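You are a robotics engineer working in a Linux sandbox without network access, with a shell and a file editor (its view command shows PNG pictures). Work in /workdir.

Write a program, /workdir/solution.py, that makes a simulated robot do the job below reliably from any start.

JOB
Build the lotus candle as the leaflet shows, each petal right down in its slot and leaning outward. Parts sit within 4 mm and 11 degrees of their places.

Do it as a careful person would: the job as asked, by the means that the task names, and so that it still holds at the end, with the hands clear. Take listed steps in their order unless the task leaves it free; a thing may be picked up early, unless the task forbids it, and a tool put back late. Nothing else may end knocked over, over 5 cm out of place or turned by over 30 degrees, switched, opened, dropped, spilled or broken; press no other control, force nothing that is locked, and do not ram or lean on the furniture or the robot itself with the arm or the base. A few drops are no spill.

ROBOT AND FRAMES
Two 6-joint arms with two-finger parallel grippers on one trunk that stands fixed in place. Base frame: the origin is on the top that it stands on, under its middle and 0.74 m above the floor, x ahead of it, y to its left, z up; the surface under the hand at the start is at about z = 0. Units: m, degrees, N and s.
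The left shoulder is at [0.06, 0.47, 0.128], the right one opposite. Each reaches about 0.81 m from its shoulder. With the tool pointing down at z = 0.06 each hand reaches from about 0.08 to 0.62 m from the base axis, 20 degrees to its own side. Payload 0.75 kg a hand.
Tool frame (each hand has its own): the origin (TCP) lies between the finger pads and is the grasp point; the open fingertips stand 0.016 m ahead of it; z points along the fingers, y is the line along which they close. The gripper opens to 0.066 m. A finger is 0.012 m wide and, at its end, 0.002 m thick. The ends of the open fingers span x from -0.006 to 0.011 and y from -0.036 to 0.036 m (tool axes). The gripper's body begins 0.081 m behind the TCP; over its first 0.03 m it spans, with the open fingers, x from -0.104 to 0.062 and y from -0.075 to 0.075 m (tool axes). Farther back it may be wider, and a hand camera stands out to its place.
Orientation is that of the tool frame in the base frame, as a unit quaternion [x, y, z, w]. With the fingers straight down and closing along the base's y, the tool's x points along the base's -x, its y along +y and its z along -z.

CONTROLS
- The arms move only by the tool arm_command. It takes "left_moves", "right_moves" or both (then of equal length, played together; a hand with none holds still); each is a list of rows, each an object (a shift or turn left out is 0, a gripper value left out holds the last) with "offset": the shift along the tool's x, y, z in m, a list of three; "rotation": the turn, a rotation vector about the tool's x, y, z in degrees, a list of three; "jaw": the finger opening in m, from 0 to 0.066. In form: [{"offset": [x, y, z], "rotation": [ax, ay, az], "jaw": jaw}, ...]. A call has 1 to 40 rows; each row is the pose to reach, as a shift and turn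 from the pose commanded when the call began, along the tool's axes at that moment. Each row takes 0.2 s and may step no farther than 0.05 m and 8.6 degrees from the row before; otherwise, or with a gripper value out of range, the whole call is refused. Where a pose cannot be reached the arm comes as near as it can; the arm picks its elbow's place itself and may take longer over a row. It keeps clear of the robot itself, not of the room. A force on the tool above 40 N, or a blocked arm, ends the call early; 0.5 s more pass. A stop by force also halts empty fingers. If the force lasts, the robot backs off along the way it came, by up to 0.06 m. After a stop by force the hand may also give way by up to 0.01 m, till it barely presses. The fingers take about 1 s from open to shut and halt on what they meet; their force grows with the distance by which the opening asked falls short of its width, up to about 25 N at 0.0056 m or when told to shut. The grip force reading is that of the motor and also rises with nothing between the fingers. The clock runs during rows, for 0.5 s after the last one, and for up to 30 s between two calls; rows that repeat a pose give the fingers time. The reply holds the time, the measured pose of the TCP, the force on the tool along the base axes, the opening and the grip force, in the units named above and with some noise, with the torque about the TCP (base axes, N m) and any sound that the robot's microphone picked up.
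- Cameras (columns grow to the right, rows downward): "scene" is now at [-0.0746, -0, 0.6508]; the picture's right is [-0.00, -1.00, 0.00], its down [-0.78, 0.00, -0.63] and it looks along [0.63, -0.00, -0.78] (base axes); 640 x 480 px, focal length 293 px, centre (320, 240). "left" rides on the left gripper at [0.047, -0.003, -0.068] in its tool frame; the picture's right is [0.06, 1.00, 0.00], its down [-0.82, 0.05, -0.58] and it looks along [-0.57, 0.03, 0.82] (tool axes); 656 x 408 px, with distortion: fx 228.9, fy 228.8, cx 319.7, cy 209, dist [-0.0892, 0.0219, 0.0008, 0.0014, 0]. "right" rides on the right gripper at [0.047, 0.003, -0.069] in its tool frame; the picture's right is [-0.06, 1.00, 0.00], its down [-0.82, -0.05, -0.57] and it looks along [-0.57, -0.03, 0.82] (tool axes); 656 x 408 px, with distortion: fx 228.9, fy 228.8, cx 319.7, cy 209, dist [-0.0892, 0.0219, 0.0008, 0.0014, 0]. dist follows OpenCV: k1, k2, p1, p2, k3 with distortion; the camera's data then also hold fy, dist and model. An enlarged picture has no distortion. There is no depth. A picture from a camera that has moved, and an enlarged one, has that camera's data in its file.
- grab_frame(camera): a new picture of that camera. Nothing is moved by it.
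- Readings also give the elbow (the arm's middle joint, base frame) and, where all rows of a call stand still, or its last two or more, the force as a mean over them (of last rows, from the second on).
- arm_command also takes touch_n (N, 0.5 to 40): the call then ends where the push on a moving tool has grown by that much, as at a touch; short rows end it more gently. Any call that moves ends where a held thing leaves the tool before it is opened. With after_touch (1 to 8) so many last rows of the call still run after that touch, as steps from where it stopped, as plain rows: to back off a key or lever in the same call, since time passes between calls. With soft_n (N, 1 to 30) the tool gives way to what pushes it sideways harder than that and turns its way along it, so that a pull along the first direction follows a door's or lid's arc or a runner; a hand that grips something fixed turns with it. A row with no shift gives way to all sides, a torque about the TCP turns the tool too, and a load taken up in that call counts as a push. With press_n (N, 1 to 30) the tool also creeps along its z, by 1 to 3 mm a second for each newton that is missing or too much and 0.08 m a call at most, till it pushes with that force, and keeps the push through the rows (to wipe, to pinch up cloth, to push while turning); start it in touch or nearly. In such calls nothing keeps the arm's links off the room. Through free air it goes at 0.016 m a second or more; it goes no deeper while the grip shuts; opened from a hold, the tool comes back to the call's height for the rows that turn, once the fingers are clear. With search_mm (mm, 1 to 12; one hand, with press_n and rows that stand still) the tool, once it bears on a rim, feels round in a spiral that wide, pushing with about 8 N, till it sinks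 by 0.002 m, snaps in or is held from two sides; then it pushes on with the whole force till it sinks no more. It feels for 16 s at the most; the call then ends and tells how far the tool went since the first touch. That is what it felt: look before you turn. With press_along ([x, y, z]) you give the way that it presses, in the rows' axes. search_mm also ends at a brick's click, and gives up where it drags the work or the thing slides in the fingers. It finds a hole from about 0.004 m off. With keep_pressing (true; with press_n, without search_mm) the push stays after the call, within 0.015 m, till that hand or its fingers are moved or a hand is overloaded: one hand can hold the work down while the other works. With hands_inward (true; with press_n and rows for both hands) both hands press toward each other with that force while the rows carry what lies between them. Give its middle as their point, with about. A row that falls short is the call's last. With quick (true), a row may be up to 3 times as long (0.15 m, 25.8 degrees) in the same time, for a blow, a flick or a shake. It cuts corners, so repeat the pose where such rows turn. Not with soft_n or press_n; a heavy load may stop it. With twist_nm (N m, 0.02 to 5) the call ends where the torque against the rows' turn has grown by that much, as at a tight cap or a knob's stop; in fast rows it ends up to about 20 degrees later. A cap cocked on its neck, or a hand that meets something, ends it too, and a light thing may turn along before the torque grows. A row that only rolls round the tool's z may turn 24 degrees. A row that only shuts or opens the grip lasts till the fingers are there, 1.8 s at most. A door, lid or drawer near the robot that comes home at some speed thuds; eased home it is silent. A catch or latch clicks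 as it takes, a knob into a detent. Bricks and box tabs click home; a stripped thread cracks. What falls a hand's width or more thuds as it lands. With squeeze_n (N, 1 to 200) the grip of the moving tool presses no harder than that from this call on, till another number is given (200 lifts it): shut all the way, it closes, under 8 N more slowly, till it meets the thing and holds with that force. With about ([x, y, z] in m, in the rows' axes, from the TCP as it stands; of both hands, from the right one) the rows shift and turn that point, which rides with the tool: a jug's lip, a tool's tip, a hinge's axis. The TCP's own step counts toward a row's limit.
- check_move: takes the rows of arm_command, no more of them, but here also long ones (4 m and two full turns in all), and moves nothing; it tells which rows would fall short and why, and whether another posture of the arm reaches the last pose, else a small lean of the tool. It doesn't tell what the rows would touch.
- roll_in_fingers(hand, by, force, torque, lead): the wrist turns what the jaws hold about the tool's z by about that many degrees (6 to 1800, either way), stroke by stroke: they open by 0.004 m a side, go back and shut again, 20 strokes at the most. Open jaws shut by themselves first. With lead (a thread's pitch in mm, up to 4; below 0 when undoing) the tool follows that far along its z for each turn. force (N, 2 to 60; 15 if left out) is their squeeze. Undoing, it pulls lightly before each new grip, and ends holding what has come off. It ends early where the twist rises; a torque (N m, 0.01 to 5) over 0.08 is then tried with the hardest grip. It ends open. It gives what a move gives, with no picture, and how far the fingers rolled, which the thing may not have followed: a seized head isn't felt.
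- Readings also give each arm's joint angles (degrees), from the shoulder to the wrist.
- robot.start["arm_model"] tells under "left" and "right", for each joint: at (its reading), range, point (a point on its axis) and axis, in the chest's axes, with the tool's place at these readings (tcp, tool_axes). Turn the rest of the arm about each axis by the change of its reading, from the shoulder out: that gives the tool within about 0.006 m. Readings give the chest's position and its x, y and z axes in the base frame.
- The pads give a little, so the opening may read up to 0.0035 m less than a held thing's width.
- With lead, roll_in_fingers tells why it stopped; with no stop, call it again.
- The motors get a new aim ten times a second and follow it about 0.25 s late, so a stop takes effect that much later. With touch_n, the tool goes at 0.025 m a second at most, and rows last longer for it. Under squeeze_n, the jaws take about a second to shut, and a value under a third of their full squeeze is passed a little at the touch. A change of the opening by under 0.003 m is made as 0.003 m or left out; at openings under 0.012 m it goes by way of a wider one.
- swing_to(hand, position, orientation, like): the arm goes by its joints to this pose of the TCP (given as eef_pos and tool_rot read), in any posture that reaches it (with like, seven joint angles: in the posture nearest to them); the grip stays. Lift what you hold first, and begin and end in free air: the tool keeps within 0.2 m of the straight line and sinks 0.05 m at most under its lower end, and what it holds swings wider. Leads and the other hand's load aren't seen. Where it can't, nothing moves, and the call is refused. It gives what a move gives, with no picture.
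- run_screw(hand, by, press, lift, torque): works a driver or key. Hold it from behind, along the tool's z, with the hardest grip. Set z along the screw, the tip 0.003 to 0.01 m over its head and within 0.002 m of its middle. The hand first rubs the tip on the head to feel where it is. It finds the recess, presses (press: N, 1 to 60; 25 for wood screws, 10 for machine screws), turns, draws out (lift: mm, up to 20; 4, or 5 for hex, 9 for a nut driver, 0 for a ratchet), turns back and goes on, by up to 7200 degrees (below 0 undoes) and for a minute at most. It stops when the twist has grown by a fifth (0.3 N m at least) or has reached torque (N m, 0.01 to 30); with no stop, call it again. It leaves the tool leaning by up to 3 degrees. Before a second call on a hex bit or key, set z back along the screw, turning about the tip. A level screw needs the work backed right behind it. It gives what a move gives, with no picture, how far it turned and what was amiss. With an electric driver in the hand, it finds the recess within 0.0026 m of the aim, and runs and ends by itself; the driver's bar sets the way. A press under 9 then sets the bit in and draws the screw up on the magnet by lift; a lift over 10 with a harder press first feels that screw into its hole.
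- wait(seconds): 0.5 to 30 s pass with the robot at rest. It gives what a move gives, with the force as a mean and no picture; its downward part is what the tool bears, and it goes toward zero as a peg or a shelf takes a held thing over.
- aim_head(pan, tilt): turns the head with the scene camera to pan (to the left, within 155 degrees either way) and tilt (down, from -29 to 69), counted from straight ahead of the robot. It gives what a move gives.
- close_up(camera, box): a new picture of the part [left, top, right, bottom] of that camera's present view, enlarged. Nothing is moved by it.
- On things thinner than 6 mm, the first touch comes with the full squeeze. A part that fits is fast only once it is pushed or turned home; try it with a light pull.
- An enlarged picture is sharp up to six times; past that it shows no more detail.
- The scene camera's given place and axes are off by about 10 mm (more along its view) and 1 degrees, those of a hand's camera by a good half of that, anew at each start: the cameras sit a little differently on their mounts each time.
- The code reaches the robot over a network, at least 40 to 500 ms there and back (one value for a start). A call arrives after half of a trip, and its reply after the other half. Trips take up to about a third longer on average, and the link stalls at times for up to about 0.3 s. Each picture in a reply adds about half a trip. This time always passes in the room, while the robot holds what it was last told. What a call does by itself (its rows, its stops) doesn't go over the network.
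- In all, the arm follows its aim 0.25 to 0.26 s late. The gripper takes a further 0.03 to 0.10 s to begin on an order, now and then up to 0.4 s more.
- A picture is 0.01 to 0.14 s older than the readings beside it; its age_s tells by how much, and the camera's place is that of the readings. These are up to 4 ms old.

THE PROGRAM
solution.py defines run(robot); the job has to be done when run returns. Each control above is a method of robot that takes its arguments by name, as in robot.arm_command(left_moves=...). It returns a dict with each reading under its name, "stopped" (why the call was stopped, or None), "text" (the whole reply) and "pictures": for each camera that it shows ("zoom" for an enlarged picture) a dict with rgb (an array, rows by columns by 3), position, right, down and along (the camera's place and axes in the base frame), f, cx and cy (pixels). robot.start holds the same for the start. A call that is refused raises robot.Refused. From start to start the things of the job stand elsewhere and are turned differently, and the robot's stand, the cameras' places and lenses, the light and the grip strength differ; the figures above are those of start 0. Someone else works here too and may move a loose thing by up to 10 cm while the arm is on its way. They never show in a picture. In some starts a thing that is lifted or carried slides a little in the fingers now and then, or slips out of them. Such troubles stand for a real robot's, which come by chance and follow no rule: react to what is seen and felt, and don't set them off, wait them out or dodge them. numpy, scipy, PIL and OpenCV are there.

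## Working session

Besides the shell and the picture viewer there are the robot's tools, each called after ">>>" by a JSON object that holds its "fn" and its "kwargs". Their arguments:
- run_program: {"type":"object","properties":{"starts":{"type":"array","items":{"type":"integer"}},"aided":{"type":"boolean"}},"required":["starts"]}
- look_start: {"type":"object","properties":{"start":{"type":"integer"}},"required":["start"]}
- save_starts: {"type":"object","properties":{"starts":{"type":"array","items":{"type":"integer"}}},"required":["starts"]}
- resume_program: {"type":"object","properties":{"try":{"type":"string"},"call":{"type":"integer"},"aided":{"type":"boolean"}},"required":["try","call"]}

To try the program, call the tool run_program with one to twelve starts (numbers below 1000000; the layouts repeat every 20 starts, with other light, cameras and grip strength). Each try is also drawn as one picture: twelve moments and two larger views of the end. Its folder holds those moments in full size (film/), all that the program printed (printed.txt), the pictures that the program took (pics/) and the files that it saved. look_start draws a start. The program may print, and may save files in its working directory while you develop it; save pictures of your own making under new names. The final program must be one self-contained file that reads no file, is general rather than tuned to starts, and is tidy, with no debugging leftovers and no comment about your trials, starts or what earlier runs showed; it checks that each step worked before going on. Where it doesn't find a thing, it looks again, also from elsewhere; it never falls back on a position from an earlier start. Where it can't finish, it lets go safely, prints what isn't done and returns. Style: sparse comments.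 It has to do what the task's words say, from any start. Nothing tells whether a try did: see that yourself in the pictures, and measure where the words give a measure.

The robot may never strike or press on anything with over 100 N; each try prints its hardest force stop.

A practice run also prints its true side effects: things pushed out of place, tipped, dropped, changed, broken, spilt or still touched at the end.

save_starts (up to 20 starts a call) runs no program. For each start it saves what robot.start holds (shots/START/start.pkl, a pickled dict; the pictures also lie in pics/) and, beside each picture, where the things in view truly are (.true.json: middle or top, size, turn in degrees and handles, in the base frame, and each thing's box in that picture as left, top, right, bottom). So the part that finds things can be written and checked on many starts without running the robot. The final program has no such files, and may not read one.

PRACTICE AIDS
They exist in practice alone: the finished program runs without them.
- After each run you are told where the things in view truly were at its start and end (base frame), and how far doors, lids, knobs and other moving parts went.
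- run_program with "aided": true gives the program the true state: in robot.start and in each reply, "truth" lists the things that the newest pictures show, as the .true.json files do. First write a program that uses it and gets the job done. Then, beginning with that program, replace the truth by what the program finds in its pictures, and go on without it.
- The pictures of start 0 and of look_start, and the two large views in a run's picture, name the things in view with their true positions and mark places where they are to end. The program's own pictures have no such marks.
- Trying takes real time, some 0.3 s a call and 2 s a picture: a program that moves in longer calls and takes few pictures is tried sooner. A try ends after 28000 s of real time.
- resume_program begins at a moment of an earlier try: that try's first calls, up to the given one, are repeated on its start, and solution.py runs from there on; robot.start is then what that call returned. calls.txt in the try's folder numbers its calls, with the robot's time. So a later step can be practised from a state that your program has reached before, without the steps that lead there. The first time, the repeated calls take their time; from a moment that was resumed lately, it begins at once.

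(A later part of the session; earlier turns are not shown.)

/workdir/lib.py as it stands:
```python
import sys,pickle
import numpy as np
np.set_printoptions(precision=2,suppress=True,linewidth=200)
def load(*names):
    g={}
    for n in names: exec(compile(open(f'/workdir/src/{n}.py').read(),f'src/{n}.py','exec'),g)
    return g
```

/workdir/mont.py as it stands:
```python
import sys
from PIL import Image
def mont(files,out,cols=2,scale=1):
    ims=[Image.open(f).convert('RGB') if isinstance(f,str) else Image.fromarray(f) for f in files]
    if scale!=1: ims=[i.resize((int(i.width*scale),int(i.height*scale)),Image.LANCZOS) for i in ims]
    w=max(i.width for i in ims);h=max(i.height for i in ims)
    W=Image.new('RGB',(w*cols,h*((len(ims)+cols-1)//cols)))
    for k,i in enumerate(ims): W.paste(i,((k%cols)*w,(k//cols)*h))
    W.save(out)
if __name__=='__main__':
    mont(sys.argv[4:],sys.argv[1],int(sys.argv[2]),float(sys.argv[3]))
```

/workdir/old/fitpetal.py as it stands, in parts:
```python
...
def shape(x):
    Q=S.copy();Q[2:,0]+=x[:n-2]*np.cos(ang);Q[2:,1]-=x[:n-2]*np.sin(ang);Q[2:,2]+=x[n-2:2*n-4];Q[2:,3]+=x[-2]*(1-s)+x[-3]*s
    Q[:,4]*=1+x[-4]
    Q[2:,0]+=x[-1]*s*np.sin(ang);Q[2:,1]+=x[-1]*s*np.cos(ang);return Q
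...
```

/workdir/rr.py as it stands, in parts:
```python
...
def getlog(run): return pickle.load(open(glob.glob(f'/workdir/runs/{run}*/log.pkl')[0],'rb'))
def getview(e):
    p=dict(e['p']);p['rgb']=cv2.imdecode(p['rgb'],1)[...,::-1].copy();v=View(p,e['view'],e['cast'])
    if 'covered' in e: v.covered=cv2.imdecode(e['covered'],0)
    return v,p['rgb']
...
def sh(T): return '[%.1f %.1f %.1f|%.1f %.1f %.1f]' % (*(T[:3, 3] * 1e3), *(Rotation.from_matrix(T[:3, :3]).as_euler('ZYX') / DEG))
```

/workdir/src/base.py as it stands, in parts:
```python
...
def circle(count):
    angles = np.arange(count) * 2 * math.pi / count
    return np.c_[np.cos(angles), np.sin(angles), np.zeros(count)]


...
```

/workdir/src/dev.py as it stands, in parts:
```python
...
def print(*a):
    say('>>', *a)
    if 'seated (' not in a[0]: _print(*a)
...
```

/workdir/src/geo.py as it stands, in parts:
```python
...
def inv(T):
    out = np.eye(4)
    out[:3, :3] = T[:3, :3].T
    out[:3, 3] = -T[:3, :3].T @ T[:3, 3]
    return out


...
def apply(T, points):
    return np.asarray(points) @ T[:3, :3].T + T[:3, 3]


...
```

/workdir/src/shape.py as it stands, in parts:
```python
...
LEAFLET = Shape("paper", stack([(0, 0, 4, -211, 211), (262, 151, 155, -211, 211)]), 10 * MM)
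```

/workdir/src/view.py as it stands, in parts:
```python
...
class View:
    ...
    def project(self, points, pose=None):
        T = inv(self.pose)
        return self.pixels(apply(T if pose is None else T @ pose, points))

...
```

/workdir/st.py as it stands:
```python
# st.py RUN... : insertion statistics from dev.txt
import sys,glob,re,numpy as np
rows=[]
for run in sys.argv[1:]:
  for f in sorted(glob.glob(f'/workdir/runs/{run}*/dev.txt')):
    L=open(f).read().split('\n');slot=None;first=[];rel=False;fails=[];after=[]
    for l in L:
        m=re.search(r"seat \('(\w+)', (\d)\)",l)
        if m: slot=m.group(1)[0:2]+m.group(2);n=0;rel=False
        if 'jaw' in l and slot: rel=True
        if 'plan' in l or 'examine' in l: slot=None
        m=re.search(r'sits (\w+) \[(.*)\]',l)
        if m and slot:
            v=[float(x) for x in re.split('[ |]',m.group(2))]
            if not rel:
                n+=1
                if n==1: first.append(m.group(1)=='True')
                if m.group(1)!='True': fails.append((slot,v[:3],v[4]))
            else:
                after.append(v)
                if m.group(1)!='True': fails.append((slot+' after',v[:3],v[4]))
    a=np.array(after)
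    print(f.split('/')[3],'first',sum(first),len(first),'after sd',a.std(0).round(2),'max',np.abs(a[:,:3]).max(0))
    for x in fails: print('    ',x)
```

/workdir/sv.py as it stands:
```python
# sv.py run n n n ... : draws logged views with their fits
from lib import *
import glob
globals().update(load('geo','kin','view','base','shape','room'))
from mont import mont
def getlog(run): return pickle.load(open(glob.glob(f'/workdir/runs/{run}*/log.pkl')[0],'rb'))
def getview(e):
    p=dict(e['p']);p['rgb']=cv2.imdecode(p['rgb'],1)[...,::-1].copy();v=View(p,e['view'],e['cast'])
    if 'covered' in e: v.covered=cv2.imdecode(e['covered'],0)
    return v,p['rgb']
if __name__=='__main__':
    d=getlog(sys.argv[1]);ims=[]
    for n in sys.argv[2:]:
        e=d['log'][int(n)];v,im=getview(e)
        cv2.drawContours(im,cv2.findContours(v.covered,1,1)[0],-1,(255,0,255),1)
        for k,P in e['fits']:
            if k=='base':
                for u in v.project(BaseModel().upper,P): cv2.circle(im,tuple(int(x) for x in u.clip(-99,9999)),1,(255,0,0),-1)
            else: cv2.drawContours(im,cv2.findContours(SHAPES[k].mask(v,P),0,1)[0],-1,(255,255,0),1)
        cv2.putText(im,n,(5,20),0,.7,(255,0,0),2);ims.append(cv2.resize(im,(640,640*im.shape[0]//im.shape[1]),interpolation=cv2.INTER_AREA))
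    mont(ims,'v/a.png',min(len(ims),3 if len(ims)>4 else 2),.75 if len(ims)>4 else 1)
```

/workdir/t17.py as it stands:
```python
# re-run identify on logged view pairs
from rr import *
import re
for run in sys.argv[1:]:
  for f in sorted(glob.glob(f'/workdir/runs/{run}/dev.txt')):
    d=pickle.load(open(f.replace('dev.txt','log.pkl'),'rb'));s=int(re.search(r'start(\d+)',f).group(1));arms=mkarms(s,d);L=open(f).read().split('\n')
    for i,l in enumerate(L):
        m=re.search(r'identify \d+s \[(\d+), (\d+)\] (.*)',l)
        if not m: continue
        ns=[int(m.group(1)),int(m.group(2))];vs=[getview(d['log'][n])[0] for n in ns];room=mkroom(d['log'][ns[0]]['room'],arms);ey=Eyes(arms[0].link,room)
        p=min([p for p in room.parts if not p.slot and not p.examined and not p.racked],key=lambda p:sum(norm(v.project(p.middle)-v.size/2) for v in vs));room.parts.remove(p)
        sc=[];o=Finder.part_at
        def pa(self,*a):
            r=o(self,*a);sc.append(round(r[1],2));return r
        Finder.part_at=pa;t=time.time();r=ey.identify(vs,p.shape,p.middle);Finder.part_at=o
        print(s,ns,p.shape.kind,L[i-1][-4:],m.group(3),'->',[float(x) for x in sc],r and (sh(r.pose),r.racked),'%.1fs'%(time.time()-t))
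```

>>> {"fn": "run_program", "kwargs": {"starts": [2,4,6,7,8,9,11,12,13,14,15,17]}}

```text
start 2: the program ran to its end; ended at 951 s after 523 calls; force stops 0; side effects: none; picture: runs/022_start2/film.png
truly, at the start (base frame, m): lotus base middle [0.311, -0.083, 0.026], turned -95.0 degrees; lotus petal middle [0.253, 0.236, 0.035], turned -89.0 degrees; lotus petal middle [0.254, 0.166, 0.035], turned -89.0 degrees; lotus petal middle [0.255, 0.096, 0.035], turned -89.0 degrees; lotus petal middle [0.349, 0.36, 0.002], turned -65.0 degrees; lotus petal middle [0.324, 0.167, 0.035], turned -89.0 degrees; lotus petal middle [0.325, 0.097, 0.035], turned -89.0 degrees; lotus petal middle [0.443, 0.228, 0.002], turned -3.0 degrees; lotus petal middle [0.394, 0.116, 0.035], turned -89.0 degrees; lotus petal middle [0.286, -0.265, 0.039], turned -86.0 degrees; lotus petal middle [0.29, -0.335, 0.039], turned -86.0 degrees; lotus petal middle [0.157, -0.344, 0.002], turned -111.0 degrees; lotus petal middle [0.356, -0.26, 0.039], turned -86.0 degrees; lotus petal middle [0.36, -0.33, 0.039], turned -86.0 degrees; lotus petal middle [0.364, -0.4, 0.039], turned -86.0 degrees; lotus petal middle [0.418, -0.248, 0.038], turned -86.0 degrees
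truly, at the end (base frame, m): lotus base middle [0.311, -0.083, 0.026], turned -95.0 degrees; lotus petal middle [0.284, 0.002, 0.04], turned 18.0 degrees; lotus petal middle [0.27, -0.162, 0.04], turned 153.0 degrees; lotus petal middle [0.396, -0.055, 0.04], turned -72.0 degrees; lotus petal middle [0.339, -0.168, 0.04], turned -162.0 degrees; lotus petal middle [0.232, -0.042, 0.04], turned 63.0 degrees; lotus petal middle [0.226, -0.11, 0.04], turned 108.0 degrees; lotus petal middle [0.391, -0.124, 0.04], turned -117.0 degrees; lotus petal middle [0.352, -0.004, 0.04], turned -27.0 degrees; lotus petal middle [0.346, -0.034, 0.057], turned -35.0 degrees; lotus petal middle [0.251, -0.078, 0.057], turned 85.0 degrees; lotus petal middle [0.286, -0.029, 0.057], turned 25.0 degrees; lotus petal middle [0.371, -0.088, 0.057], turned -95.0 degrees; lotus petal middle [0.277, -0.132, 0.057], turned 145.0 degrees; lotus petal middle [0.337, -0.137, 0.057], turned -155.0 degrees; lotus petal middle [0.337, -0.062, 0.069], turned -50.0 degrees
The lotus candle is built.
time 950 calls 523 seated 19

start 4: the program ran to its end; ended at 840 s after 448 calls; force stops 0; side effects: none; picture: runs/022_start4/film.png
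truly, at the start (base frame, m): lotus base middle [0.333, 0.007, 0.026], turned -95.0 degrees; lotus petal middle [0.27, 0.327, 0.035], turned -92.0 degrees; lotus petal middle [0.267, 0.257, 0.035], turned -92.0 degrees; lotus petal middle [0.264, 0.187, 0.035], turned -92.0 degrees; lotus petal middle [0.382, 0.392, 0.002], turned -165.0 degrees; lotus petal middle [0.337, 0.254, 0.035], turned -92.0 degrees; lotus petal middle [0.334, 0.184, 0.035], turned -92.0 degrees; lotus petal middle [0.552, 0.226, 0.004], turned 179.0 degrees; lotus petal middle [0.405, 0.199, 0.035], turned -92.0 degrees; lotus petal middle [0.151, -0.239, 0.039], turned -71.0 degrees; lotus petal middle [0.174, -0.305, 0.039], turned -71.0 degrees; lotus petal middle [0.196, -0.372, 0.039], turned -71.0 degrees; lotus petal middle [0.218, -0.216, 0.039], turned -71.0 degrees; lotus petal middle [0.24, -0.283, 0.039], turned -71.0 degrees; lotus petal middle [0.262, -0.349, 0.039], turned -71.0 degrees; lotus petal middle [0.275, -0.188, 0.038], turned -71.0 degrees
truly, at the end (base frame, m): lotus base middle [0.333, 0.007, 0.026], turned -95.0 degrees; lotus petal middle [0.375, 0.087, 0.04], turned -28.0 degrees; lotus petal middle [0.307, 0.093, 0.04], turned 17.0 degrees; lotus petal middle [0.419, 0.034, 0.04], turned -73.0 degrees; lotus petal middle [0.36, -0.078, 0.04], turned -163.0 degrees; lotus petal middle [0.254, 0.049, 0.04], turned 62.0 degrees; lotus petal middle [0.291, -0.072, 0.04], turned 152.0 degrees; lotus petal middle [0.552, 0.226, 0.004], turned 179.0 degrees; lotus petal middle [0.248, -0.02, 0.04], turned 107.0 degrees; lotus petal middle [0.151, -0.239, 0.039], turned -71.0 degrees; lotus petal middle [0.174, -0.305, 0.039], turned -71.0 degrees; lotus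 petal middle [0.196, -0.372, 0.039], turned -71.0 degrees; lotus petal middle [0.218, -0.216, 0.039], turned -71.0 degrees; lotus petal middle [0.24, -0.283, 0.039], turned -71.0 degrees; lotus petal middle [0.262, -0.349, 0.039], turned -71.0 degrees; lotus petal middle [0.275, -0.188, 0.038], turned -71.0 degrees
Trouble: no blue petal where one was seen
Trouble: no blue petal where one was seen
Trouble: no blue petal where one was seen
Trouble: no blue petal where one was seen
Trouble: no blue petal where one was seen
Trouble: no blue petal where one was seen
Trouble: no blue petal where one was seen
Trouble: no blue petal where one was seen
Trouble: no blue petal where one was seen
Trouble: no blue petal where one was seen
Trouble: no blue petal where one was seen
Trouble: no blue petal where one was seen
Trouble: no blue petal where one was seen
Trouble: no blue petal where one was seen
Trouble: no blue petal where one was seen
Not seated: blue petal 8, pink petal 2, pink petal 4, pink petal 6, pink petal 1, pink petal 3, pink petal 5, white petal 1, white petal 2, white petal 3, white petal 4, candle 1
time 838 calls 448 seated 7

start 6: the program ran to its end; ended at 859 s after 523 calls; force stops 0; side effects: none; picture: runs/022_start6/film.png
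truly, at the start (base frame, m): lotus base middle [0.347, 0.004, 0.026], turned -92.0 degrees; lotus petal middle [0.232, 0.36, 0.035], turned -109.0 degrees; lotus petal middle [0.209, 0.294, 0.035], turned -109.0 degrees; lotus petal middle [0.187, 0.228, 0.035], turned -109.0 degrees; lotus petal middle [0.298, 0.338, 0.035], turned -109.0 degrees; lotus petal middle [0.275, 0.272, 0.035], turned -109.0 degrees; lotus petal middle [0.253, 0.205, 0.035], turned -109.0 degrees; lotus petal middle [0.466, 0.361, 0.002], turned 115.0 degrees; lotus petal middle [0.325, 0.199, 0.035], turned -109.0 degrees; lotus petal middle [0.272, -0.198, 0.039], turned -100.0 degrees; lotus petal middle [0.233, -0.262, 0.021], turned -92.0 degrees; lotus petal middle [0.248, -0.336, 0.039], turned -100.0 degrees; lotus petal middle [0.341, -0.211, 0.039], turned -100.0 degrees; lotus petal middle [0.329, -0.279, 0.039], turned -100.0 degrees; lotus petal middle [0.317, -0.348, 0.039], turned -100.0 degrees; lotus petal middle [0.405, -0.213, 0.038], turned -100.0 degrees
truly, at the end (base frame, m): lotus base middle [0.347, 0.004, 0.026], turned -92.0 degrees; lotus petal middle [0.314, 0.087, 0.04], turned 21.0 degrees; lotus petal middle [0.43, 0.036, 0.04], turned -69.0 degrees; lotus petal middle [0.263, -0.028, 0.04], turned 111.0 degrees; lotus petal middle [0.383, 0.085, 0.04], turned -24.0 degrees; lotus petal middle [0.378, -0.08, 0.04], turned -159.0 degrees; lotus petal middle [0.265, 0.04, 0.04], turned 66.0 degrees; lotus petal middle [0.428, -0.034, 0.04], turned -114.0 degrees; lotus petal middle [0.31, -0.078, 0.04], turned 156.0 degrees; lotus petal middle [0.375, -0.049, 0.057], turned -152.0 degrees; lotus petal middle [0.407, 0.002, 0.057], turned -92.0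 degrees; lotus petal middle [0.378, 0.054, 0.057], turned -32.0 degrees; lotus petal middle [0.319, 0.057, 0.057], turned 28.0 degrees; lotus petal middle [0.287, 0.005, 0.057], turned 88.0 degrees; lotus petal middle [0.315, -0.047, 0.057], turned 148.0 degrees; lotus petal middle [0.324, 0.027, 0.069], turned 43.0 degrees
The lotus candle is built.
time 857 calls 523 seated 19

start 7: the program ran to its end; ended at 1120 s after 483 calls; force stops 0; side effects: none; picture: runs/022_start7/film.png
truly, at the start (base frame, m): lotus base middle [0.297, -0.04, 0.026], turned -90.0 degrees; lotus petal middle [0.111, 0.271, 0.035], turned -75.0 degrees; lotus petal middle [0.129, 0.204, 0.035], turned -75.0 degrees; lotus petal middle [0.148, 0.136, 0.035], turned -75.0 degrees; lotus petal middle [0.178, 0.29, 0.035], turned -75.0 degrees; lotus petal middle [0.197, 0.222, 0.035], turned -75.0 degrees; lotus petal middle [0.215, 0.155, 0.035], turned -75.0 degrees; lotus petal middle [0.535, 0.241, 0.002], turned -72.0 degrees; lotus petal middle [0.278, 0.19, 0.035], turned -75.0 degrees; lotus petal middle [0.164, -0.236, 0.002], turned -152.0 degrees; lotus petal middle [0.232, -0.337, 0.039], turned -83.0 degrees; lotus petal middle [0.241, -0.406, 0.039], turned -83.0 degrees; lotus petal middle [0.293, -0.259, 0.039], turned -83.0 degrees; lotus petal middle [0.302, -0.328, 0.039], turned -83.0 degrees; lotus petal middle [0.31, -0.398, 0.039], turned -83.0 degrees; lotus petal middle [0.355, -0.242, 0.038], turned -83.0 degrees
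truly, at the end (base frame, m): lotus base middle [0.297, -0.04, 0.026], turned -90.0 degrees; lotus petal middle [0.262, 0.042, 0.04], turned 23.0 degrees; lotus petal middle [0.332, -0.123, 0.04], turned -157.0 degrees; lotus petal middle [0.379, -0.006, 0.04], turned -67.0 degrees; lotus petal middle [0.214, -0.006, 0.04], turned 68.0 degrees; lotus petal middle [0.331, 0.042, 0.04], turned -22.0 degrees; lotus petal middle [0.214, -0.075, 0.04], turned 113.0 degrees; lotus petal middle [0.38, -0.074, 0.04], turned -112.0 degrees; lotus petal middle [0.263, -0.123, 0.04], turned 158.0 degrees; lotus petal middle [0.267, -0.093, 0.057], turned 150.0 degrees; lotus petal middle [0.327, 0.012, 0.057], turned -30.0 degrees; lotus petal middle [0.267, 0.012, 0.057], turned 30.0 degrees; lotus petal middle [0.237, -0.041, 0.057], turned 90.0 degrees; lotus petal middle [0.357, -0.04, 0.057], turned -90.0 degrees; lotus petal middle [0.327, -0.092, 0.057], turned -150.0 degrees; lotus petal middle [0.273, -0.017, 0.069], turned 45.0 degrees
The lotus candle is built.
time 1115 calls 483 seated 19

start 8: the program ran to its end; ended at 906 s after 455 calls; force stops 0; side effects: none; picture: runs/022_start8/film.png
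truly, at the start (base frame, m): lotus base middle [0.287, 0.015, 0.026], turned -89.0 degrees; lotus petal middle [0.241, 0.356, 0.035], turned -83.0 degrees; lotus petal middle [0.249, 0.286, 0.035], turned -83.0 degrees; lotus petal middle [0.257, 0.217, 0.035], turned -83.0 degrees; lotus petal middle [0.305, 0.399, 0.019], turned -132.0 degrees; lotus petal middle [0.319, 0.294, 0.035], turned -83.0 degrees; lotus petal middle [0.327, 0.225, 0.035], turned -83.0 degrees; lotus petal middle [0.476, 0.278, 0.002], turned -174.0 degrees; lotus petal middle [0.394, 0.25, 0.035], turned -83.0 degrees; lotus petal middle [0.232, -0.194, 0.039], turned -106.0 degrees; lotus petal middle [0.214, -0.261, 0.039], turned -106.0 degrees; lotus petal middle [0.195, -0.329, 0.039], turned -106.0 degrees; lotus petal middle [0.3, -0.213, 0.039], turned -106.0 degrees; lotus petal middle [0.281, -0.28, 0.039], turned -106.0 degrees; lotus petal middle [0.262, -0.348, 0.039], turned -106.0 degrees; lotus petal middle [0.363, -0.221, 0.038], turned -106.0 degrees
truly, at the end (base frame, m): lotus base middle [0.287, 0.015, 0.026], turned -89.0 degrees; lotus petal middle [0.205, -0.021, 0.04], turned 114.0 degrees; lotus petal middle [0.369, 0.051, 0.04], turned -66.0 degrees; lotus petal middle [0.251, 0.097, 0.04], turned 24.0 degrees; lotus petal middle [0.255, -0.068, 0.04], turned 159.0 degrees; lotus petal middle [0.323, -0.067, 0.04], turned -156.0 degrees; lotus petal middle [0.32, 0.098, 0.04], turned -21.0 degrees; lotus petal middle [0.37, -0.018, 0.04], turned -111.0 degrees; lotus petal middle [0.204, 0.048, 0.04], turned 69.0 degrees; lotus petal middle [0.227, 0.014, 0.057], turned 91.0 degrees; lotus petal middle [0.319, -0.036, 0.057], turned -149.0 degrees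; lotus petal middle [0.347, 0.017, 0.057], turned -89.0 degrees; lotus petal middle [0.316, 0.067, 0.057], turned -29.0 degrees; lotus petal middle [0.257, 0.067, 0.057], turned 31.0 degrees; lotus petal middle [0.259, -0.038, 0.057], turned 151.0 degrees; lotus petal middle [0.264, 0.038, 0.069], turned 46.0 degrees
The lotus candle is built.
time 903 calls 455 seated 19

start 9: the program ran to its end; ended at 1123 s after 582 calls; force stops 0; side effects: none; picture: runs/022_start9/film.png
truly, at the start (base frame, m): lotus base middle [0.335, -0.095, 0.026], turned -84.0 degrees; lotus petal middle [0.276, 0.23, 0.035], turned -90.0 degrees; lotus petal middle [0.276, 0.16, 0.035], turned -90.0 degrees; lotus petal middle [0.276, 0.09, 0.035], turned -90.0 degrees; lotus petal middle [0.255, 0.348, 0.002], turned 42.0 degrees; lotus petal middle [0.346, 0.16, 0.035], turned -90.0 degrees; lotus petal middle [0.346, 0.09, 0.035], turned -90.0 degrees; lotus petal middle [0.47, 0.311, 0.002], turned -172.0 degrees; lotus petal middle [0.416, 0.107, 0.035], turned -90.0 degrees; lotus petal middle [0.237, -0.308, 0.039], turned -92.0 degrees; lotus petal middle [0.235, -0.378, 0.039], turned -92.0 degrees; lotus petal middle [0.233, -0.448, 0.039], turned -92.0 degrees; lotus petal middle [0.307, -0.31, 0.039], turned -92.0 degrees; lotus petal middle [0.305, -0.38, 0.039], turned -92.0 degrees; lotus petal middle [0.303, -0.45, 0.039], turned -92.0 degrees; lotus petal middle [0.37, -0.303, 0.038], turned -92.0 degrees
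truly, at the end (base frame, m): lotus base middle [0.336, -0.095, 0.026], turned -84.0 degrees; lotus petal middle [0.361, -0.01, 0.04], turned -17.0 degrees; lotus petal middle [0.25, -0.07, 0.04], turned 73.0 degrees; lotus petal middle [0.31, -0.181, 0.04], turned 163.0 degrees; lotus petal middle [0.421, -0.121, 0.04], turned -107.0 degrees; lotus petal middle [0.293, -0.017, 0.04], turned 28.0 degrees; lotus petal middle [0.414, -0.053, 0.04], turned -62.0 degrees; lotus petal middle [0.378, -0.174, 0.04], turned -152.0 degrees; lotus petal middle [0.257, -0.138, 0.04], turned 118.0 degrees; lotus petal middle [0.36, -0.041, 0.057], turned -24.0 degrees; lotus petal middle [0.371, -0.144, 0.057], turned -144.0 degrees; lotus petal middle [0.395, -0.089, 0.057], turned -84.0 degrees; lotus petal middle [0.276, -0.101, 0.057], turned 96.0 degrees; lotus petal middle [0.301, -0.046, 0.057], turned 36.0 degrees; lotus petal middle [0.311, -0.15, 0.057], turned 156.0 degrees; lotus petal middle [0.31, -0.075, 0.069], turned 51.0 degrees
Trouble: stopped in row 5 (right hand): the held thing left the tool; the commanded pose is now the measured one
The blue petal is not as expected; looking again.
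The lotus candle is built.
time 1121 calls 582 seated 19

start 11: the program ran to its end; ended at 983 s after 501 calls; force stops 0; side effects: none; picture: runs/022_start11/film.png
truly, at the start (base frame, m): lotus base middle [0.355, -0.092, 0.026], turned -92.0 degrees; lotus petal middle [0.24, 0.255, 0.002], turned 140.0 degrees; lotus petal middle [0.302, 0.145, 0.035], turned -89.0 degrees; lotus petal middle [0.304, 0.075, 0.035], turned -89.0 degrees; lotus petal middle [0.333, 0.319, 0.002], turned -107.0 degrees; lotus petal middle [0.372, 0.147, 0.035], turned -89.0 degrees; lotus petal middle [0.374, 0.077, 0.035], turned -89.0 degrees; lotus petal middle [0.461, 0.226, 0.019], turned 69.0 degrees; lotus petal middle [0.443, 0.096, 0.035], turned -89.0 degrees; lotus petal middle [0.294, -0.307, 0.039], turned -96.0 degrees; lotus petal middle [0.286, -0.376, 0.039], turned -96.0 degrees; lotus petal middle [0.278, -0.446, 0.039], turned -96.0 degrees; lotus petal middle [0.363, -0.314, 0.039], turned -96.0 degrees; lotus petal middle [0.356, -0.384, 0.039], turned -96.0 degrees; lotus petal middle [0.348, -0.454, 0.039], turned -96.0 degrees; lotus petal middle [0.427, -0.313, 0.038], turned -96.0 degrees
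truly, at the end (base frame, m): lotus base middle [0.355, -0.092, 0.026], turned -92.0 degrees; lotus petal middle [0.436, -0.13, 0.04], turned -115.0 degrees; lotus petal middle [0.393, -0.011, 0.04], turned -25.0 degrees; lotus petal middle [0.271, -0.124, 0.04], turned 110.0 degrees; lotus petal middle [0.386, -0.176, 0.04], turned -160.0 degrees; lotus petal middle [0.274, -0.055, 0.04], turned 65.0 degrees; lotus petal middle [0.439, -0.062, 0.04], turned -70.0 degrees; lotus petal middle [0.318, -0.174, 0.04], turned 155.0 degrees; lotus petal middle [0.324, -0.008, 0.04], turned 20.0 degrees; lotus petal middle [0.387, -0.042, 0.057], turned -32.0 degrees; lotus petal middle [0.295, -0.09, 0.057], turned 88.0 degrees; lotus petal middle [0.383, -0.146, 0.057], turned -152.0 degrees; lotus petal middle [0.415, -0.095, 0.057], turned -92.0 degrees; lotus petal middle [0.323, -0.143, 0.057], turned 148.0 degrees; lotus petal middle [0.327, -0.039, 0.057], turned 28.0 degrees; lotus petal middle [0.379, -0.07, 0.069], turned -47.0 degrees
The lotus candle is built.
time 982 calls 501 seated 19

start 12: the program ran to its end; ended at 854 s after 476 calls; force stops 0; side effects: none; picture: runs/022_start12/film.png
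truly, at the start (base frame, m): lotus base middle [0.29, -0.061, 0.026], turned -95.0 degrees; lotus petal middle [0.212, 0.267, 0.035], turned -87.0 degrees; lotus petal middle [0.216, 0.197, 0.035], turned -87.0 degrees; lotus petal middle [0.22, 0.127, 0.035], turned -87.0 degrees; lotus petal middle [0.311, 0.387, 0.002], turned -70.0 degrees; lotus petal middle [0.286, 0.201, 0.035], turned -87.0 degrees; lotus petal middle [0.29, 0.131, 0.035], turned -87.0 degrees; lotus petal middle [0.387, 0.382, 0.002], turned -84.0 degrees; lotus petal middle [0.413, 0.109, 0.002], turned -179.0 degrees; lotus petal middle [0.06, -0.201, 0.002], turned 93.0 degrees; lotus petal middle [0.241, -0.311, 0.039], turned -87.0 degrees; lotus petal middle [0.245, -0.381, 0.039], turned -87.0 degrees; lotus petal middle [0.307, -0.237, 0.039], turned -87.0 degrees; lotus petal middle [0.311, -0.307, 0.039], turned -87.0 degrees; lotus petal middle [0.315, -0.377, 0.039], turned -87.0 degrees; lotus petal middle [0.369, -0.225, 0.038], turned -87.0 degrees
truly, at the end (base frame, m): lotus base middle [0.29, -0.061, 0.026], turned -95.0 degrees; lotus petal middle [0.21, -0.02, 0.04], turned 62.0 degrees; lotus petal middle [0.204, -0.088, 0.04], turned 107.0 degrees; lotus petal middle [0.375, -0.035, 0.04], turned -73.0 degrees; lotus petal middle [0.316, -0.147, 0.04], turned -163.0 degrees; lotus petal middle [0.332, 0.018, 0.04], turned -28.0 degrees; lotus petal middle [0.263, 0.024, 0.04], turned 17.0 degrees; lotus petal middle [0.248, -0.14, 0.04], turned 152.0 degrees; lotus petal middle [0.369, -0.103, 0.04], turned -118.0 degrees; lotus petal middle [0.314, -0.116, 0.057], turned -155.0 degrees; lotus petal middle [0.255, -0.111, 0.057], turned 145.0 degrees; lotus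 petal middle [0.23, -0.055, 0.057], turned 85.0 degrees; lotus petal middle [0.324, -0.012, 0.057], turned -35.0 degrees; lotus petal middle [0.349, -0.066, 0.057], turned -95.0 degrees; lotus petal middle [0.265, -0.007, 0.057], turned 25.0 degrees; lotus petal middle [0.31, -0.087, 0.069], turned -140.0 degrees
The lotus candle is built.
time 852 calls 476 seated 19

start 13: the program ran to its end; ended at 860 s after 482 calls; force stops 0; side effects: none; picture: runs/022_start13/film.png
truly, at the start (base frame, m): lotus base middle [0.338, -0.015, 0.026], turned -84.0 degrees; lotus petal middle [0.244, 0.315, 0.035], turned -96.0 degrees; lotus petal middle [0.237, 0.245, 0.035], turned -96.0 degrees; lotus petal middle [0.145, 0.191, 0.002], turned 78.0 degrees; lotus petal middle [0.278, 0.418, 0.002], turned 154.0 degrees; lotus petal middle [0.306, 0.238, 0.035], turned -96.0 degrees; lotus petal middle [0.299, 0.168, 0.035], turned -96.0 degrees; lotus petal middle [0.437, 0.237, 0.002], turned -150.0 degrees; lotus petal middle [0.37, 0.178, 0.035], turned -96.0 degrees; lotus petal middle [0.224, -0.196, 0.039], turned -100.0 degrees; lotus petal middle [0.212, -0.265, 0.039], turned -100.0 degrees; lotus petal middle [0.2, -0.334, 0.039], turned -100.0 degrees; lotus petal middle [0.293, -0.209, 0.039], turned -100.0 degrees; lotus petal middle [0.281, -0.277, 0.039], turned -100.0 degrees; lotus petal middle [0.269, -0.346, 0.039], turned -100.0 degrees; lotus petal middle [0.357, -0.211, 0.038], turned -100.0 degrees
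truly, at the end (base frame, m): lotus base middle [0.338, -0.015, 0.026], turned -84.0 degrees; lotus petal middle [0.295, 0.064, 0.04], turned 28.0 degrees; lotus petal middle [0.416, 0.028, 0.04], turned -62.0 degrees; lotus petal middle [0.381, -0.094, 0.04], turned -152.0 degrees; lotus petal middle [0.423, -0.04, 0.04], turned -107.0 degrees; lotus petal middle [0.259, -0.057, 0.04], turned 118.0 degrees; lotus petal middle [0.363, 0.071, 0.04], turned -17.0 degrees; lotus petal middle [0.312, -0.101, 0.04], turned 163.0 degrees; lotus petal middle [0.252, 0.011, 0.04], turned 73.0 degrees; lotus petal middle [0.278, -0.021, 0.057], turned 96.0 degrees; lotus petal middle [0.373, -0.064, 0.057], turned -144.0 degrees; lotus petal middle [0.363, 0.04, 0.057], turned -24.0 degrees; lotus petal middle [0.397, -0.009, 0.057], turned -84.0 degrees; lotus petal middle [0.303, 0.034, 0.057], turned 36.0 degrees; lotus petal middle [0.313, -0.07, 0.057], turned 156.0 degrees; lotus petal middle [0.359, 0.011, 0.069], turned -39.0 degrees
Trouble: no blue petal where one was seen
The lotus candle is built.
time 858 calls 482 seated 19

start 14: the program ran to its end; ended at 985 s after 510 calls; force stops 0; side effects: none; picture: runs/022_start14/film.png
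truly, at the start (base frame, m): lotus base middle [0.356, 0.019, 0.026], turned -86.0 degrees; lotus petal middle [0.276, 0.33, 0.035], turned -90.0 degrees; lotus petal middle [0.276, 0.26, 0.035], turned -90.0 degrees; lotus petal middle [0.276, 0.19, 0.035], turned -90.0 degrees; lotus petal middle [0.373, 0.395, 0.002], turned -115.0 degrees; lotus petal middle [0.346, 0.26, 0.035], turned -90.0 degrees; lotus petal middle [0.346, 0.19, 0.035], turned -90.0 degrees; lotus petal middle [0.564, 0.315, 0.002], turned -56.0 degrees; lotus petal middle [0.416, 0.207, 0.035], turned -90.0 degrees; lotus petal middle [0.2, -0.189, 0.039], turned -93.0 degrees; lotus petal middle [0.196, -0.258, 0.039], turned -93.0 degrees; lotus petal middle [0.192, -0.328, 0.039], turned -93.0 degrees; lotus petal middle [0.27, -0.192, 0.039], turned -93.0 degrees; lotus petal middle [0.266, -0.262, 0.039], turned -93.0 degrees; lotus petal middle [0.262, -0.332, 0.039], turned -93.0 degrees; lotus petal middle [0.334, -0.187, 0.038], turned -93.0 degrees
truly, at the end (base frame, m): lotus base middle [0.356, 0.019, 0.026], turned -86.0 degrees; lotus petal middle [0.316, 0.099, 0.04], turned 27.0 degrees; lotus petal middle [0.276, -0.021, 0.04], turned 117.0 degrees; lotus petal middle [0.385, 0.104, 0.04], turned -18.0 degrees; lotus petal middle [0.441, -0.009, 0.04], turned -108.0 degrees; lotus petal middle [0.397, -0.061, 0.04], turned -153.0 degrees; lotus petal middle [0.271, 0.048, 0.04], turned 72.0 degrees; lotus petal middle [0.328, -0.066, 0.04], turned 162.0 degrees; lotus petal middle [0.436, 0.06, 0.04], turned -63.0 degrees; lotus petal middle [0.296, 0.015, 0.057], turned 94.0 degrees; lotus petal middle [0.383, 0.073, 0.057], turned -26.0 degrees; lotus petal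 middle [0.39, -0.03, 0.057], turned -146.0 degrees; lotus petal middle [0.33, -0.035, 0.057], turned 154.0 degrees; lotus petal middle [0.323, 0.069, 0.057], turned 34.0 degrees; lotus petal middle [0.416, 0.023, 0.057], turned -86.0 degrees; lotus petal middle [0.332, 0.041, 0.069], turned 49.0 degrees
The lotus candle is built.
time 981 calls 510 seated 19

start 15: the program ran to its end; ended at 1009 s after 536 calls; force stops 0; side effects: none; picture: runs/022_start15/film.png
truly, at the start (base frame, m): lotus base middle [0.29, -0.05, 0.026], turned -98.0 degrees; lotus petal middle [0.179, 0.286, 0.017], turned -80.0 degrees; lotus petal middle [0.226, 0.21, 0.035], turned -90.0 degrees; lotus petal middle [0.226, 0.14, 0.035], turned -90.0 degrees; lotus petal middle [0.281, 0.383, 0.002], turned -20.0 degrees; lotus petal middle [0.296, 0.21, 0.035], turned -90.0 degrees; lotus petal middle [0.296, 0.14, 0.035], turned -90.0 degrees; lotus petal middle [0.477, 0.284, 0.002], turned -104.0 degrees; lotus petal middle [0.366, 0.157, 0.035], turned -90.0 degrees; lotus petal middle [0.177, -0.288, 0.002], turned -168.0 degrees; lotus petal middle [0.23, -0.348, 0.039], turned -91.0 degrees; lotus petal middle [0.071, -0.237, 0.002], turned 27.0 degrees; lotus petal middle [0.301, -0.279, 0.039], turned -91.0 degrees; lotus petal middle [0.3, -0.349, 0.039], turned -91.0 degrees; lotus petal middle [0.299, -0.419, 0.039], turned -91.0 degrees; lotus petal middle [0.364, -0.271, 0.038], turned -91.0 degrees
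truly, at the end (base frame, m): lotus base middle [0.29, -0.05, 0.026], turned -98.0 degrees; lotus petal middle [0.213, -0.005, 0.04], turned 59.0 degrees; lotus petal middle [0.377, -0.028, 0.04], turned -76.0 degrees; lotus petal middle [0.267, 0.037, 0.04], turned 14.0 degrees; lotus petal middle [0.313, -0.136, 0.04], turned -166.0 degrees; lotus petal middle [0.336, 0.027, 0.04], turned -31.0 degrees; lotus petal middle [0.245, -0.127, 0.04], turned 149.0 degrees; lotus petal middle [0.367, -0.096, 0.04], turned -121.0 degrees; lotus petal middle [0.203, -0.072, 0.04], turned 104.0 degrees; lotus petal middle [0.253, -0.097, 0.057], turned 142.0 degrees; lotus petal middle [0.327, -0.002, 0.057], turned -38.0 degrees; lotus petal middle [0.267, 0.006, 0.057], turned 22.0 degrees; lotus petal middle [0.23, -0.041, 0.057], turned 82.0 degrees; lotus petal middle [0.349, -0.058, 0.057], turned -98.0 degrees; lotus petal middle [0.312, -0.105, 0.057], turned -158.0 degrees; lotus petal middle [0.271, -0.023, 0.069], turned 37.0 degrees
The blue petal is not as expected; looking again.
The lotus candle is built.
time 1007 calls 536 seated 19

start 17: the program ran to its end; ended at 1154 s after 564 calls; force stops 0; side effects: none; picture: runs/022_start17/film.png
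truly, at the start (base frame, m): lotus base middle [0.346, -0.11, 0.026], turned -91.0 degrees; lotus petal middle [0.203, 0.217, 0.019], turned -107.0 degrees; lotus petal middle [0.246, 0.15, 0.035], turned -86.0 degrees; lotus petal middle [0.251, 0.08, 0.035], turned -86.0 degrees; lotus petal middle [0.377, 0.345, 0.002], turned 113.0 degrees; lotus petal middle [0.316, 0.155, 0.035], turned -86.0 degrees; lotus petal middle [0.321, 0.085, 0.035], turned -86.0 degrees; lotus petal middle [0.411, 0.202, 0.019], turned 58.0 degrees; lotus petal middle [0.389, 0.107, 0.035], turned -86.0 degrees; lotus petal middle [0.292, -0.313, 0.039], turned -108.0 degrees; lotus petal middle [0.27, -0.38, 0.039], turned -108.0 degrees; lotus petal middle [0.249, -0.447, 0.039], turned -108.0 degrees; lotus petal middle [0.358, -0.335, 0.039], turned -108.0 degrees; lotus petal middle [0.337, -0.401, 0.039], turned -108.0 degrees; lotus petal middle [0.316, -0.468, 0.039], turned -108.0 degrees; lotus petal middle [0.421, -0.345, 0.038], turned -108.0 degrees
truly, at the end (base frame, m): lotus base middle [0.346, -0.11, 0.026], turned -91.0 degrees; lotus petal middle [0.429, -0.145, 0.04], turned -114.0 degrees; lotus petal middle [0.264, -0.074, 0.04], turned 66.0 degrees; lotus petal middle [0.43, -0.077, 0.04], turned -69.0 degrees; lotus petal middle [0.263, -0.143, 0.04], turned 111.0 degrees; lotus petal middle [0.314, -0.026, 0.04], turned 21.0 degrees; lotus petal middle [0.379, -0.193, 0.04], turned -159.0 degrees; lotus petal middle [0.311, -0.192, 0.04], turned 156.0 degrees; lotus petal middle [0.383, -0.028, 0.04], turned -24.0 degrees; lotus petal middle [0.377, -0.058, 0.057], turned -31.0 degrees; lotus petal middle [0.286, -0.108, 0.057], turned 89.0 degrees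; lotus petal middle [0.406, -0.111, 0.057], turned -91.0 degrees; lotus petal middle [0.376, -0.162, 0.057], turned -151.0 degrees; lotus petal middle [0.318, -0.057, 0.057], turned 29.0 degrees; lotus petal middle [0.316, -0.161, 0.057], turned 149.0 degrees; lotus petal middle [0.37, -0.086, 0.069], turned -46.0 degrees
Trouble: no free way for the right arm
Trouble: no free way for the right arm
Trouble: no free way for the right arm
The lotus candle is built.
time 1152 calls 564 seated 19
```

```bash
cd /workdir; python st.py 022; grep -v "  v[0-9]\|jaw\|sits \|is seated\|glide\|seat (" runs/022_start4/dev.txt | cut -c1-180 | head -60
```

```text
022_start11 first 19 19 after sd [0.32 0.35 0.28 0.41 0.85 0.38] max [0.7 0.7 0.6]
022_start12 first 18 19 after sd [0.4  0.4  0.29 0.65 0.97 0.34] max [0.8 0.8 0.9]
     ('bl4', [-0.6, -0.6, 1.7], 0.9)
     ('bl4', [-0.5, 0.7, 10.0], 6.1)
022_start13 first 19 19 after sd [0.44 0.28 0.43 0.35 0.58 0.34] max [1.8 0.5 1.5]
022_start14 first 18 19 after sd [0.27 0.46 0.26 0.3  0.84 0.41] max [0.8 1.1 0.6]
     ('bl6', [0.2, -0.2, 2.3], 0.8)
022_start15 first 18 19 after sd [0.67 0.45 0.15 0.44 0.8  0.45] max [2.8 0.9 0.3]
     ('bl7', [0.8, -0.1, 1.8], 0.5)
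022_start17 first 19 19 after sd [0.27 0.45 0.3  0.29 0.7  0.28] max [0.7 1.2 0.7]
022_start2 first 19 19 after sd [0.48 0.48 0.31 0.25 0.95 0.47] max [1.2 1.1 0.7]
022_start4 first 7 7 after sd [0.08 0.42 0.15 0.35 0.4  0.4 ] max [0.4 0.7 0.3]
022_start6 first 19 19 after sd [ 0.34  0.31  0.22  0.3   0.85 20.23] max [0.9 0.6 0.5]
022_start7 first 19 19 after sd [0.52 0.31 0.43 0.35 0.93 0.42] max [1.5 0.6 1.4]
022_start8 first 19 19 after sd [0.29 0.28 0.35 0.25 0.83 0.27] max [0.6 0.6 0.8]
022_start9 first 17 19 after sd [0.36 0.41 0.26 0.5  0.84 0.41] max [0.8 1.1 0.5]
     ('bl1', [0.1, 0.3, 10.2], 0.6)
     ('bl3', [-0.8, 0.9, 10.0], 3.4)
 101.1 #50 calibrated True [342.8 5.5 0.0|-5.6 0.0 0.0]
 101.1 #55 survey 2s v21 2 blR(415,196) blR(274,185) blR(277,255) blR(280,325) blR(347,252) blR(344,182) blL(396,383) blL(552,213) piR(179,-306) piR(201,-373) piR(224,-218) piR(245
 101.1 #55 examine 
 116.2 #59    part_at 0.98
 116.2 #59 identify 0s [22, 23] ('[384.3 422.9 1.6|-76.0 53.0 -0.5]', False)
 116.2 #59 examine 
 130.7 #63    part_at 0.00
 130.7 #63    part_at 0.03
 130.7 #63 identify 2s [24, 25] None
 130.7 #63 >> Trouble: no blue petal where one was seen
 130.7 #63 recover 
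 140.8 #72 survey 2s v27 2 blR(415,196) blR(274,185) blR(277,255) blR(280,325) blR(347,252) blR(344,182) blL(394,385) piR(179,-306) piR(201,-373) piR(224,-218) piR(245,-284) piR(26
 140.8 #72 plan 4s left R [395.1 197.9 8.0|-3.2 3.5 -0.2]->('blue', 4) p-10 k0.0 c0.0 open13
 178.2 #89 plan 5s left R [254.4 186.4 7.9|-2.5 3.3 -0.3]->('blue', 0) p-19 k0.0 c0.1 open13
 211.8 #105 plan 3s left R [257.5 256.6 7.8|-3.1 3.1 -0.6]->('blue', 2) p-10 k0.0 c0.2 open13
 248.0 #125 plan 3s left L [384.3 422.9 1.6|-76.0 53.0 -0.5]->('blue', 6) p-29 k0.0 c1.1 open13
 293.5 #153 plan 0s left R [260.5 326.9 7.7|-4.5 3.0 -0.9]->('blue', 1) p-10 k0.0 c0.0 open13
 324.1 #171 plan 0s left R [327.4 253.5 7.8|-3.1 3.3 -0.5]->('blue', 3) p-10 k0.0 c0.0 open13
 358.3 #190 plan 0s left R [324.7 183.2 7.9|-1.8 3.4 -0.2]->('blue', 5) p-20 k0.0 c0.2 open13
 401.3 #216 plan 0s None
 401.3 #216 plan 0s None
 401.3 #216 search 
 410.5 #220 examine 
 421.4 #224    part_at 0.00
 421.4 #224    part_at 0.30
 421.4 #224 identify 2s [76, 77] None
 421.4 #224 >> Trouble: no blue petal where one was seen
 421.4 #224 recover 
 432.2 #234 survey 2s v80 2 piR(224,-218) piR(245,-284) piR(179,-306) piR(201,-373) piR(267,-351) piR(157,-240) whR(298,-239) whR(281,-189) whR(315,-289) whR(331,-339) waL(191,-66)
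 432.2 #234 plan 0s None
 432.2 #234 plan 0s None
 432.2 #234 search 
 440.4 #236 examine 
 451.3 #240    part_at 0.18
 451.3 #240    part_at 0.00
 451.3 #240 identify 2s [82, 83] None
 451.3 #240 >> Trouble: no blue petal where one was seen
 451.3 #240 recover 
 463.9 #250 survey 2s v86 2 piR(179,-306) piR(224,-218) piR(245,-284) piR(201,-373) piR(267,-351) piR(157,-240) whR(298,-239) whR(281,-189) whR(315,-289) whR(331,-339) waL(191,-66)
 463.9 #250 plan 0s None
 463.9 #250 plan 0s None
 463.9 #250 search 
 471.7 #252 examine 
 481.3 #256    part_at 0.00
 481.3 #256    part_at 0.35
 481.3 #256 identify 2s [88, 89] None
 481.3 #256 >> Trouble: no blue petal where one was seen
 481.3 #256 recover 
 493.1 #266 survey 2s v92 2 piR(179,-306) piR(223,-218) piR(245,-284) piR(267,-351) piR(201,-373) piR(157,-240) whR(298,-239) whR(281,-189) whR(315,-289) whR(331,-339) waL(191,-66)
 493.1 #266 plan 0s None
 493.1 #266 plan 0s None
 493.1 #266 search 
 501.1 #268 examine 
 510.9 #272    part_at 0.19
 510.9 #272    part_at 0.32
 510.9 #272 identify 2s [94, 95] None
 510.9 #272 >> Trouble: no blue petal where one was seen
 510.9 #272 recover 
 522.6 #282 survey 2s v98 2 piR(179,-306) piR(201,-373) piR(223,-218) piR(245,-284) piR(267,-351) piR(157,-240) whR(298,-239) whR(281,-189) whR(315,-289) whR(331,-339) waL(191,-66)
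 522.6 #282 plan 0s None
```

```bash
cd /workdir; python sv.py 022_start4 24 25 75 76 82 88; sed -n 1,18p runs/022_start4/dev.txt | cut -c1-150; grep -h calibrated runs/02[12]*/dev.txt /dev/null | cut -c1-80; ls -d runs/02[12]*
```

```text
  16.9 #10   v2 cal left 0.79 [ 0.1  0.4  0.2 -0.3 -3.4  0.6] misfit 0.3
  21.4 #12   v3 cal left 0.87 [-0.1  0.2 -0.2  0.4 -3.  -0.3] misfit 0.4
  26.6 #14   v4 cal left 0.80 [-0.1  0.1 -0.1  0.4 -3.2 -0.3] misfit 1.0
  31.7 #16   v5 cal left 0.77 [-0.1  0.2 -0.2  0.5 -3.2 -0.3] misfit 1.0
  35.1 #18   v6 cal left 0.75 [-0.1  0.1 -0.1  0.5 -3.2 -0.3] misfit 1.4
  39.2 #20   v7 cal left 0.88 [-0.1  0.1 -0.1  0.5 -3.2 -0.3] misfit 1.4
  43.9 #22   v8 cal left 0.84 [-0.1  0.1 -0.1  0.5 -3.2 -0.3] misfit 1.4
  47.3 #24   v9 cal left 0.84 [-0.1  0.2 -0.1  0.5 -3.2 -0.3] misfit 1.4
  62.6 #29   v10 cal right 0.77 [ 0.2  0.4  0.6 -0.8 -1.2 -1. ] misfit 1.4
  66.0 #31   v11 cal right 0.82 [-0.3  0.6 -0.6  0.5 -0.8 -2.7] misfit 1.4
  70.3 #33   v12 cal right 0.85 [-0.6  0.5 -0.8  0.6 -0.3 -3.1] misfit 1.3
  75.5 #35   v13 cal right 0.82 [-0.7  0.5 -0.9  0.4 -0.4 -3.1] misfit 1.3
  80.7 #37   v14 cal right 0.80 [-0.6  0.5 -0.9  0.4 -0.4 -3. ] misfit 1.3
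  84.5 #39   v15 cal right 0.89 [-0.6  0.5 -0.9  0.4 -0.4 -3. ] misfit 1.3
  90.2 #41   v16 cal right 0.85 [-0.6  0.5 -0.9  0.4 -0.4 -3. ] misfit 1.3
  94.7 #43   v17 cal right 0.85 [-0.6  0.5 -0.9  0.4 -0.4 -3. ] misfit 1.2
 101.1 #50 calibrated True [342.8 5.5 0.0|-5.6 0.0 0.0]
 101.1 #55   v21 base 0.81 n378 [-0.0 -0.0 -0.0|-0.0 -0.0 -0.0]
 106.5 #52 calibrated True [282.6 48.0 0.0|9.5 0.0 0.0]
 116.0 #50 calibrated True [351.3 -84.8 0.0|-9.3 0.0 0.0]
 103.2 #50 calibrated True [339.1 -115.0 0.0|-7.9 0.0 0.0]
 103.5 #50 calibrated True [288.1 -73.0 0.0|2.7 0.0 0.0]
 101.0 #50 calibrated True [350.9 -93.5 0.0|-3.0 0.0 0.0]
 100.5 #52 calibrated True [294.9 -62.1 0.0|-4.5 0.0 0.0]
  97.5 #50 calibrated True [340.7 -15.9 0.0|5.5 0.0 0.0]
 108.1 #50 calibrated True [353.5 20.5 0.0|4.5 0.0 0.0]
 100.8 #50 calibrated True [297.3 -48.9 0.0|-7.9 0.0 0.0]
  98.6 #50 calibrated True [347.7 -105.9 0.0|-0.7 0.0 0.0]
  94.1 #50 calibrated True [310.2 -88.9 0.0|-5.9 0.0 0.0]
 101.1 #50 calibrated True [342.8 5.5 0.0|-5.6 0.0 0.0]
  98.9 #50 calibrated True [348.2 3.1 0.0|-1.7 0.0 0.0]
 122.0 #50 calibrated True [301.7 -37.0 0.0|0.7 0.0 0.0]
 105.7 #50 calibrated True [283.8 13.6 0.0|1.4 0.0 0.0]
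 104.6 #50 calibrated True [332.4 -95.8 0.0|5.4 0.0 0.0]
runs/021_start1
runs/021_start16
runs/021_start18
runs/021_start3
runs/022_start11
runs/022_start12
runs/022_start13
runs/022_start14
runs/022_start15
runs/022_start17
runs/022_start2
runs/022_start4
runs/022_start6
runs/022_start7
runs/022_start8
runs/022_start9
```

View /workdir/v/a.png

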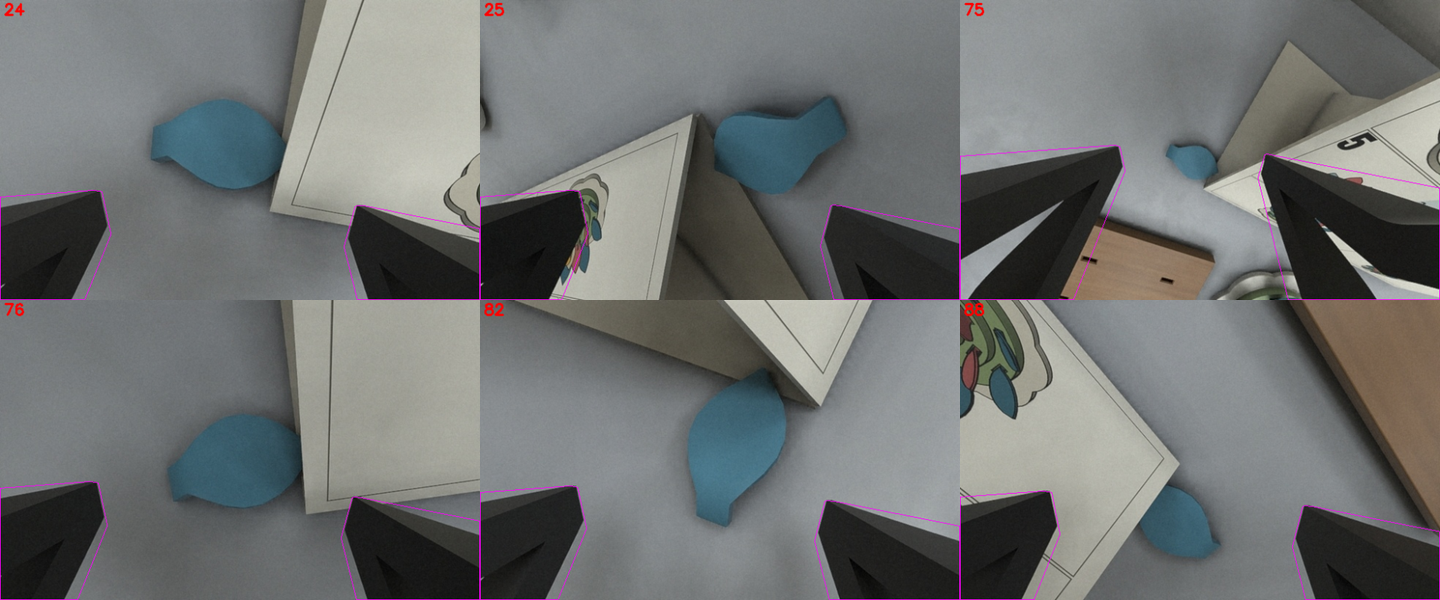

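```bash
cd /workdir; cat > t18.py <<'EOF'
from rr import *
run=sys.argv[1];d=getlog(run);ims=[]
for n in sys.argv[2:]:
    e=d['log'][int(n)];v,im=getview(e);L=e['room']['leaflet'];print(sh(L))
    C=LEAFLET.corners
    for a,b in [(C[0,0],C[0,3]),(C[0,0],C[1,0]),(C[0,3],C[1,3]),(C[1,0],C[1,3])]:
        P=apply(L,np.linspace(a,b,150));P=P[apply(inv(v.pose),P)[:,2]>.03]
        for u in v.project(P): cv2.circle(im,tuple(int(x) for x in u.clip(-99,9999)),1,(255,0,0),-1)
    cv2.putText(im,n,(5,20),0,.7,(255,0,0),2);ims.append(cv2.resize(im,(640,640*im.shape[0]//im.shape[1]),interpolation=cv2.INTER_AREA))
mont(ims,'v/a.png',2,1)
EOF
python t18.py 022_start4 24 25 75 19
```

```text
[510.4 -9.5 0.0|-7.3 0.0 0.0]
[510.4 -9.5 0.0|-7.3 0.0 0.0]
[510.4 -9.5 0.0|-7.3 0.0 0.0]
[508.2 -0.7 0.0|-6.7 0.0 0.0]
```

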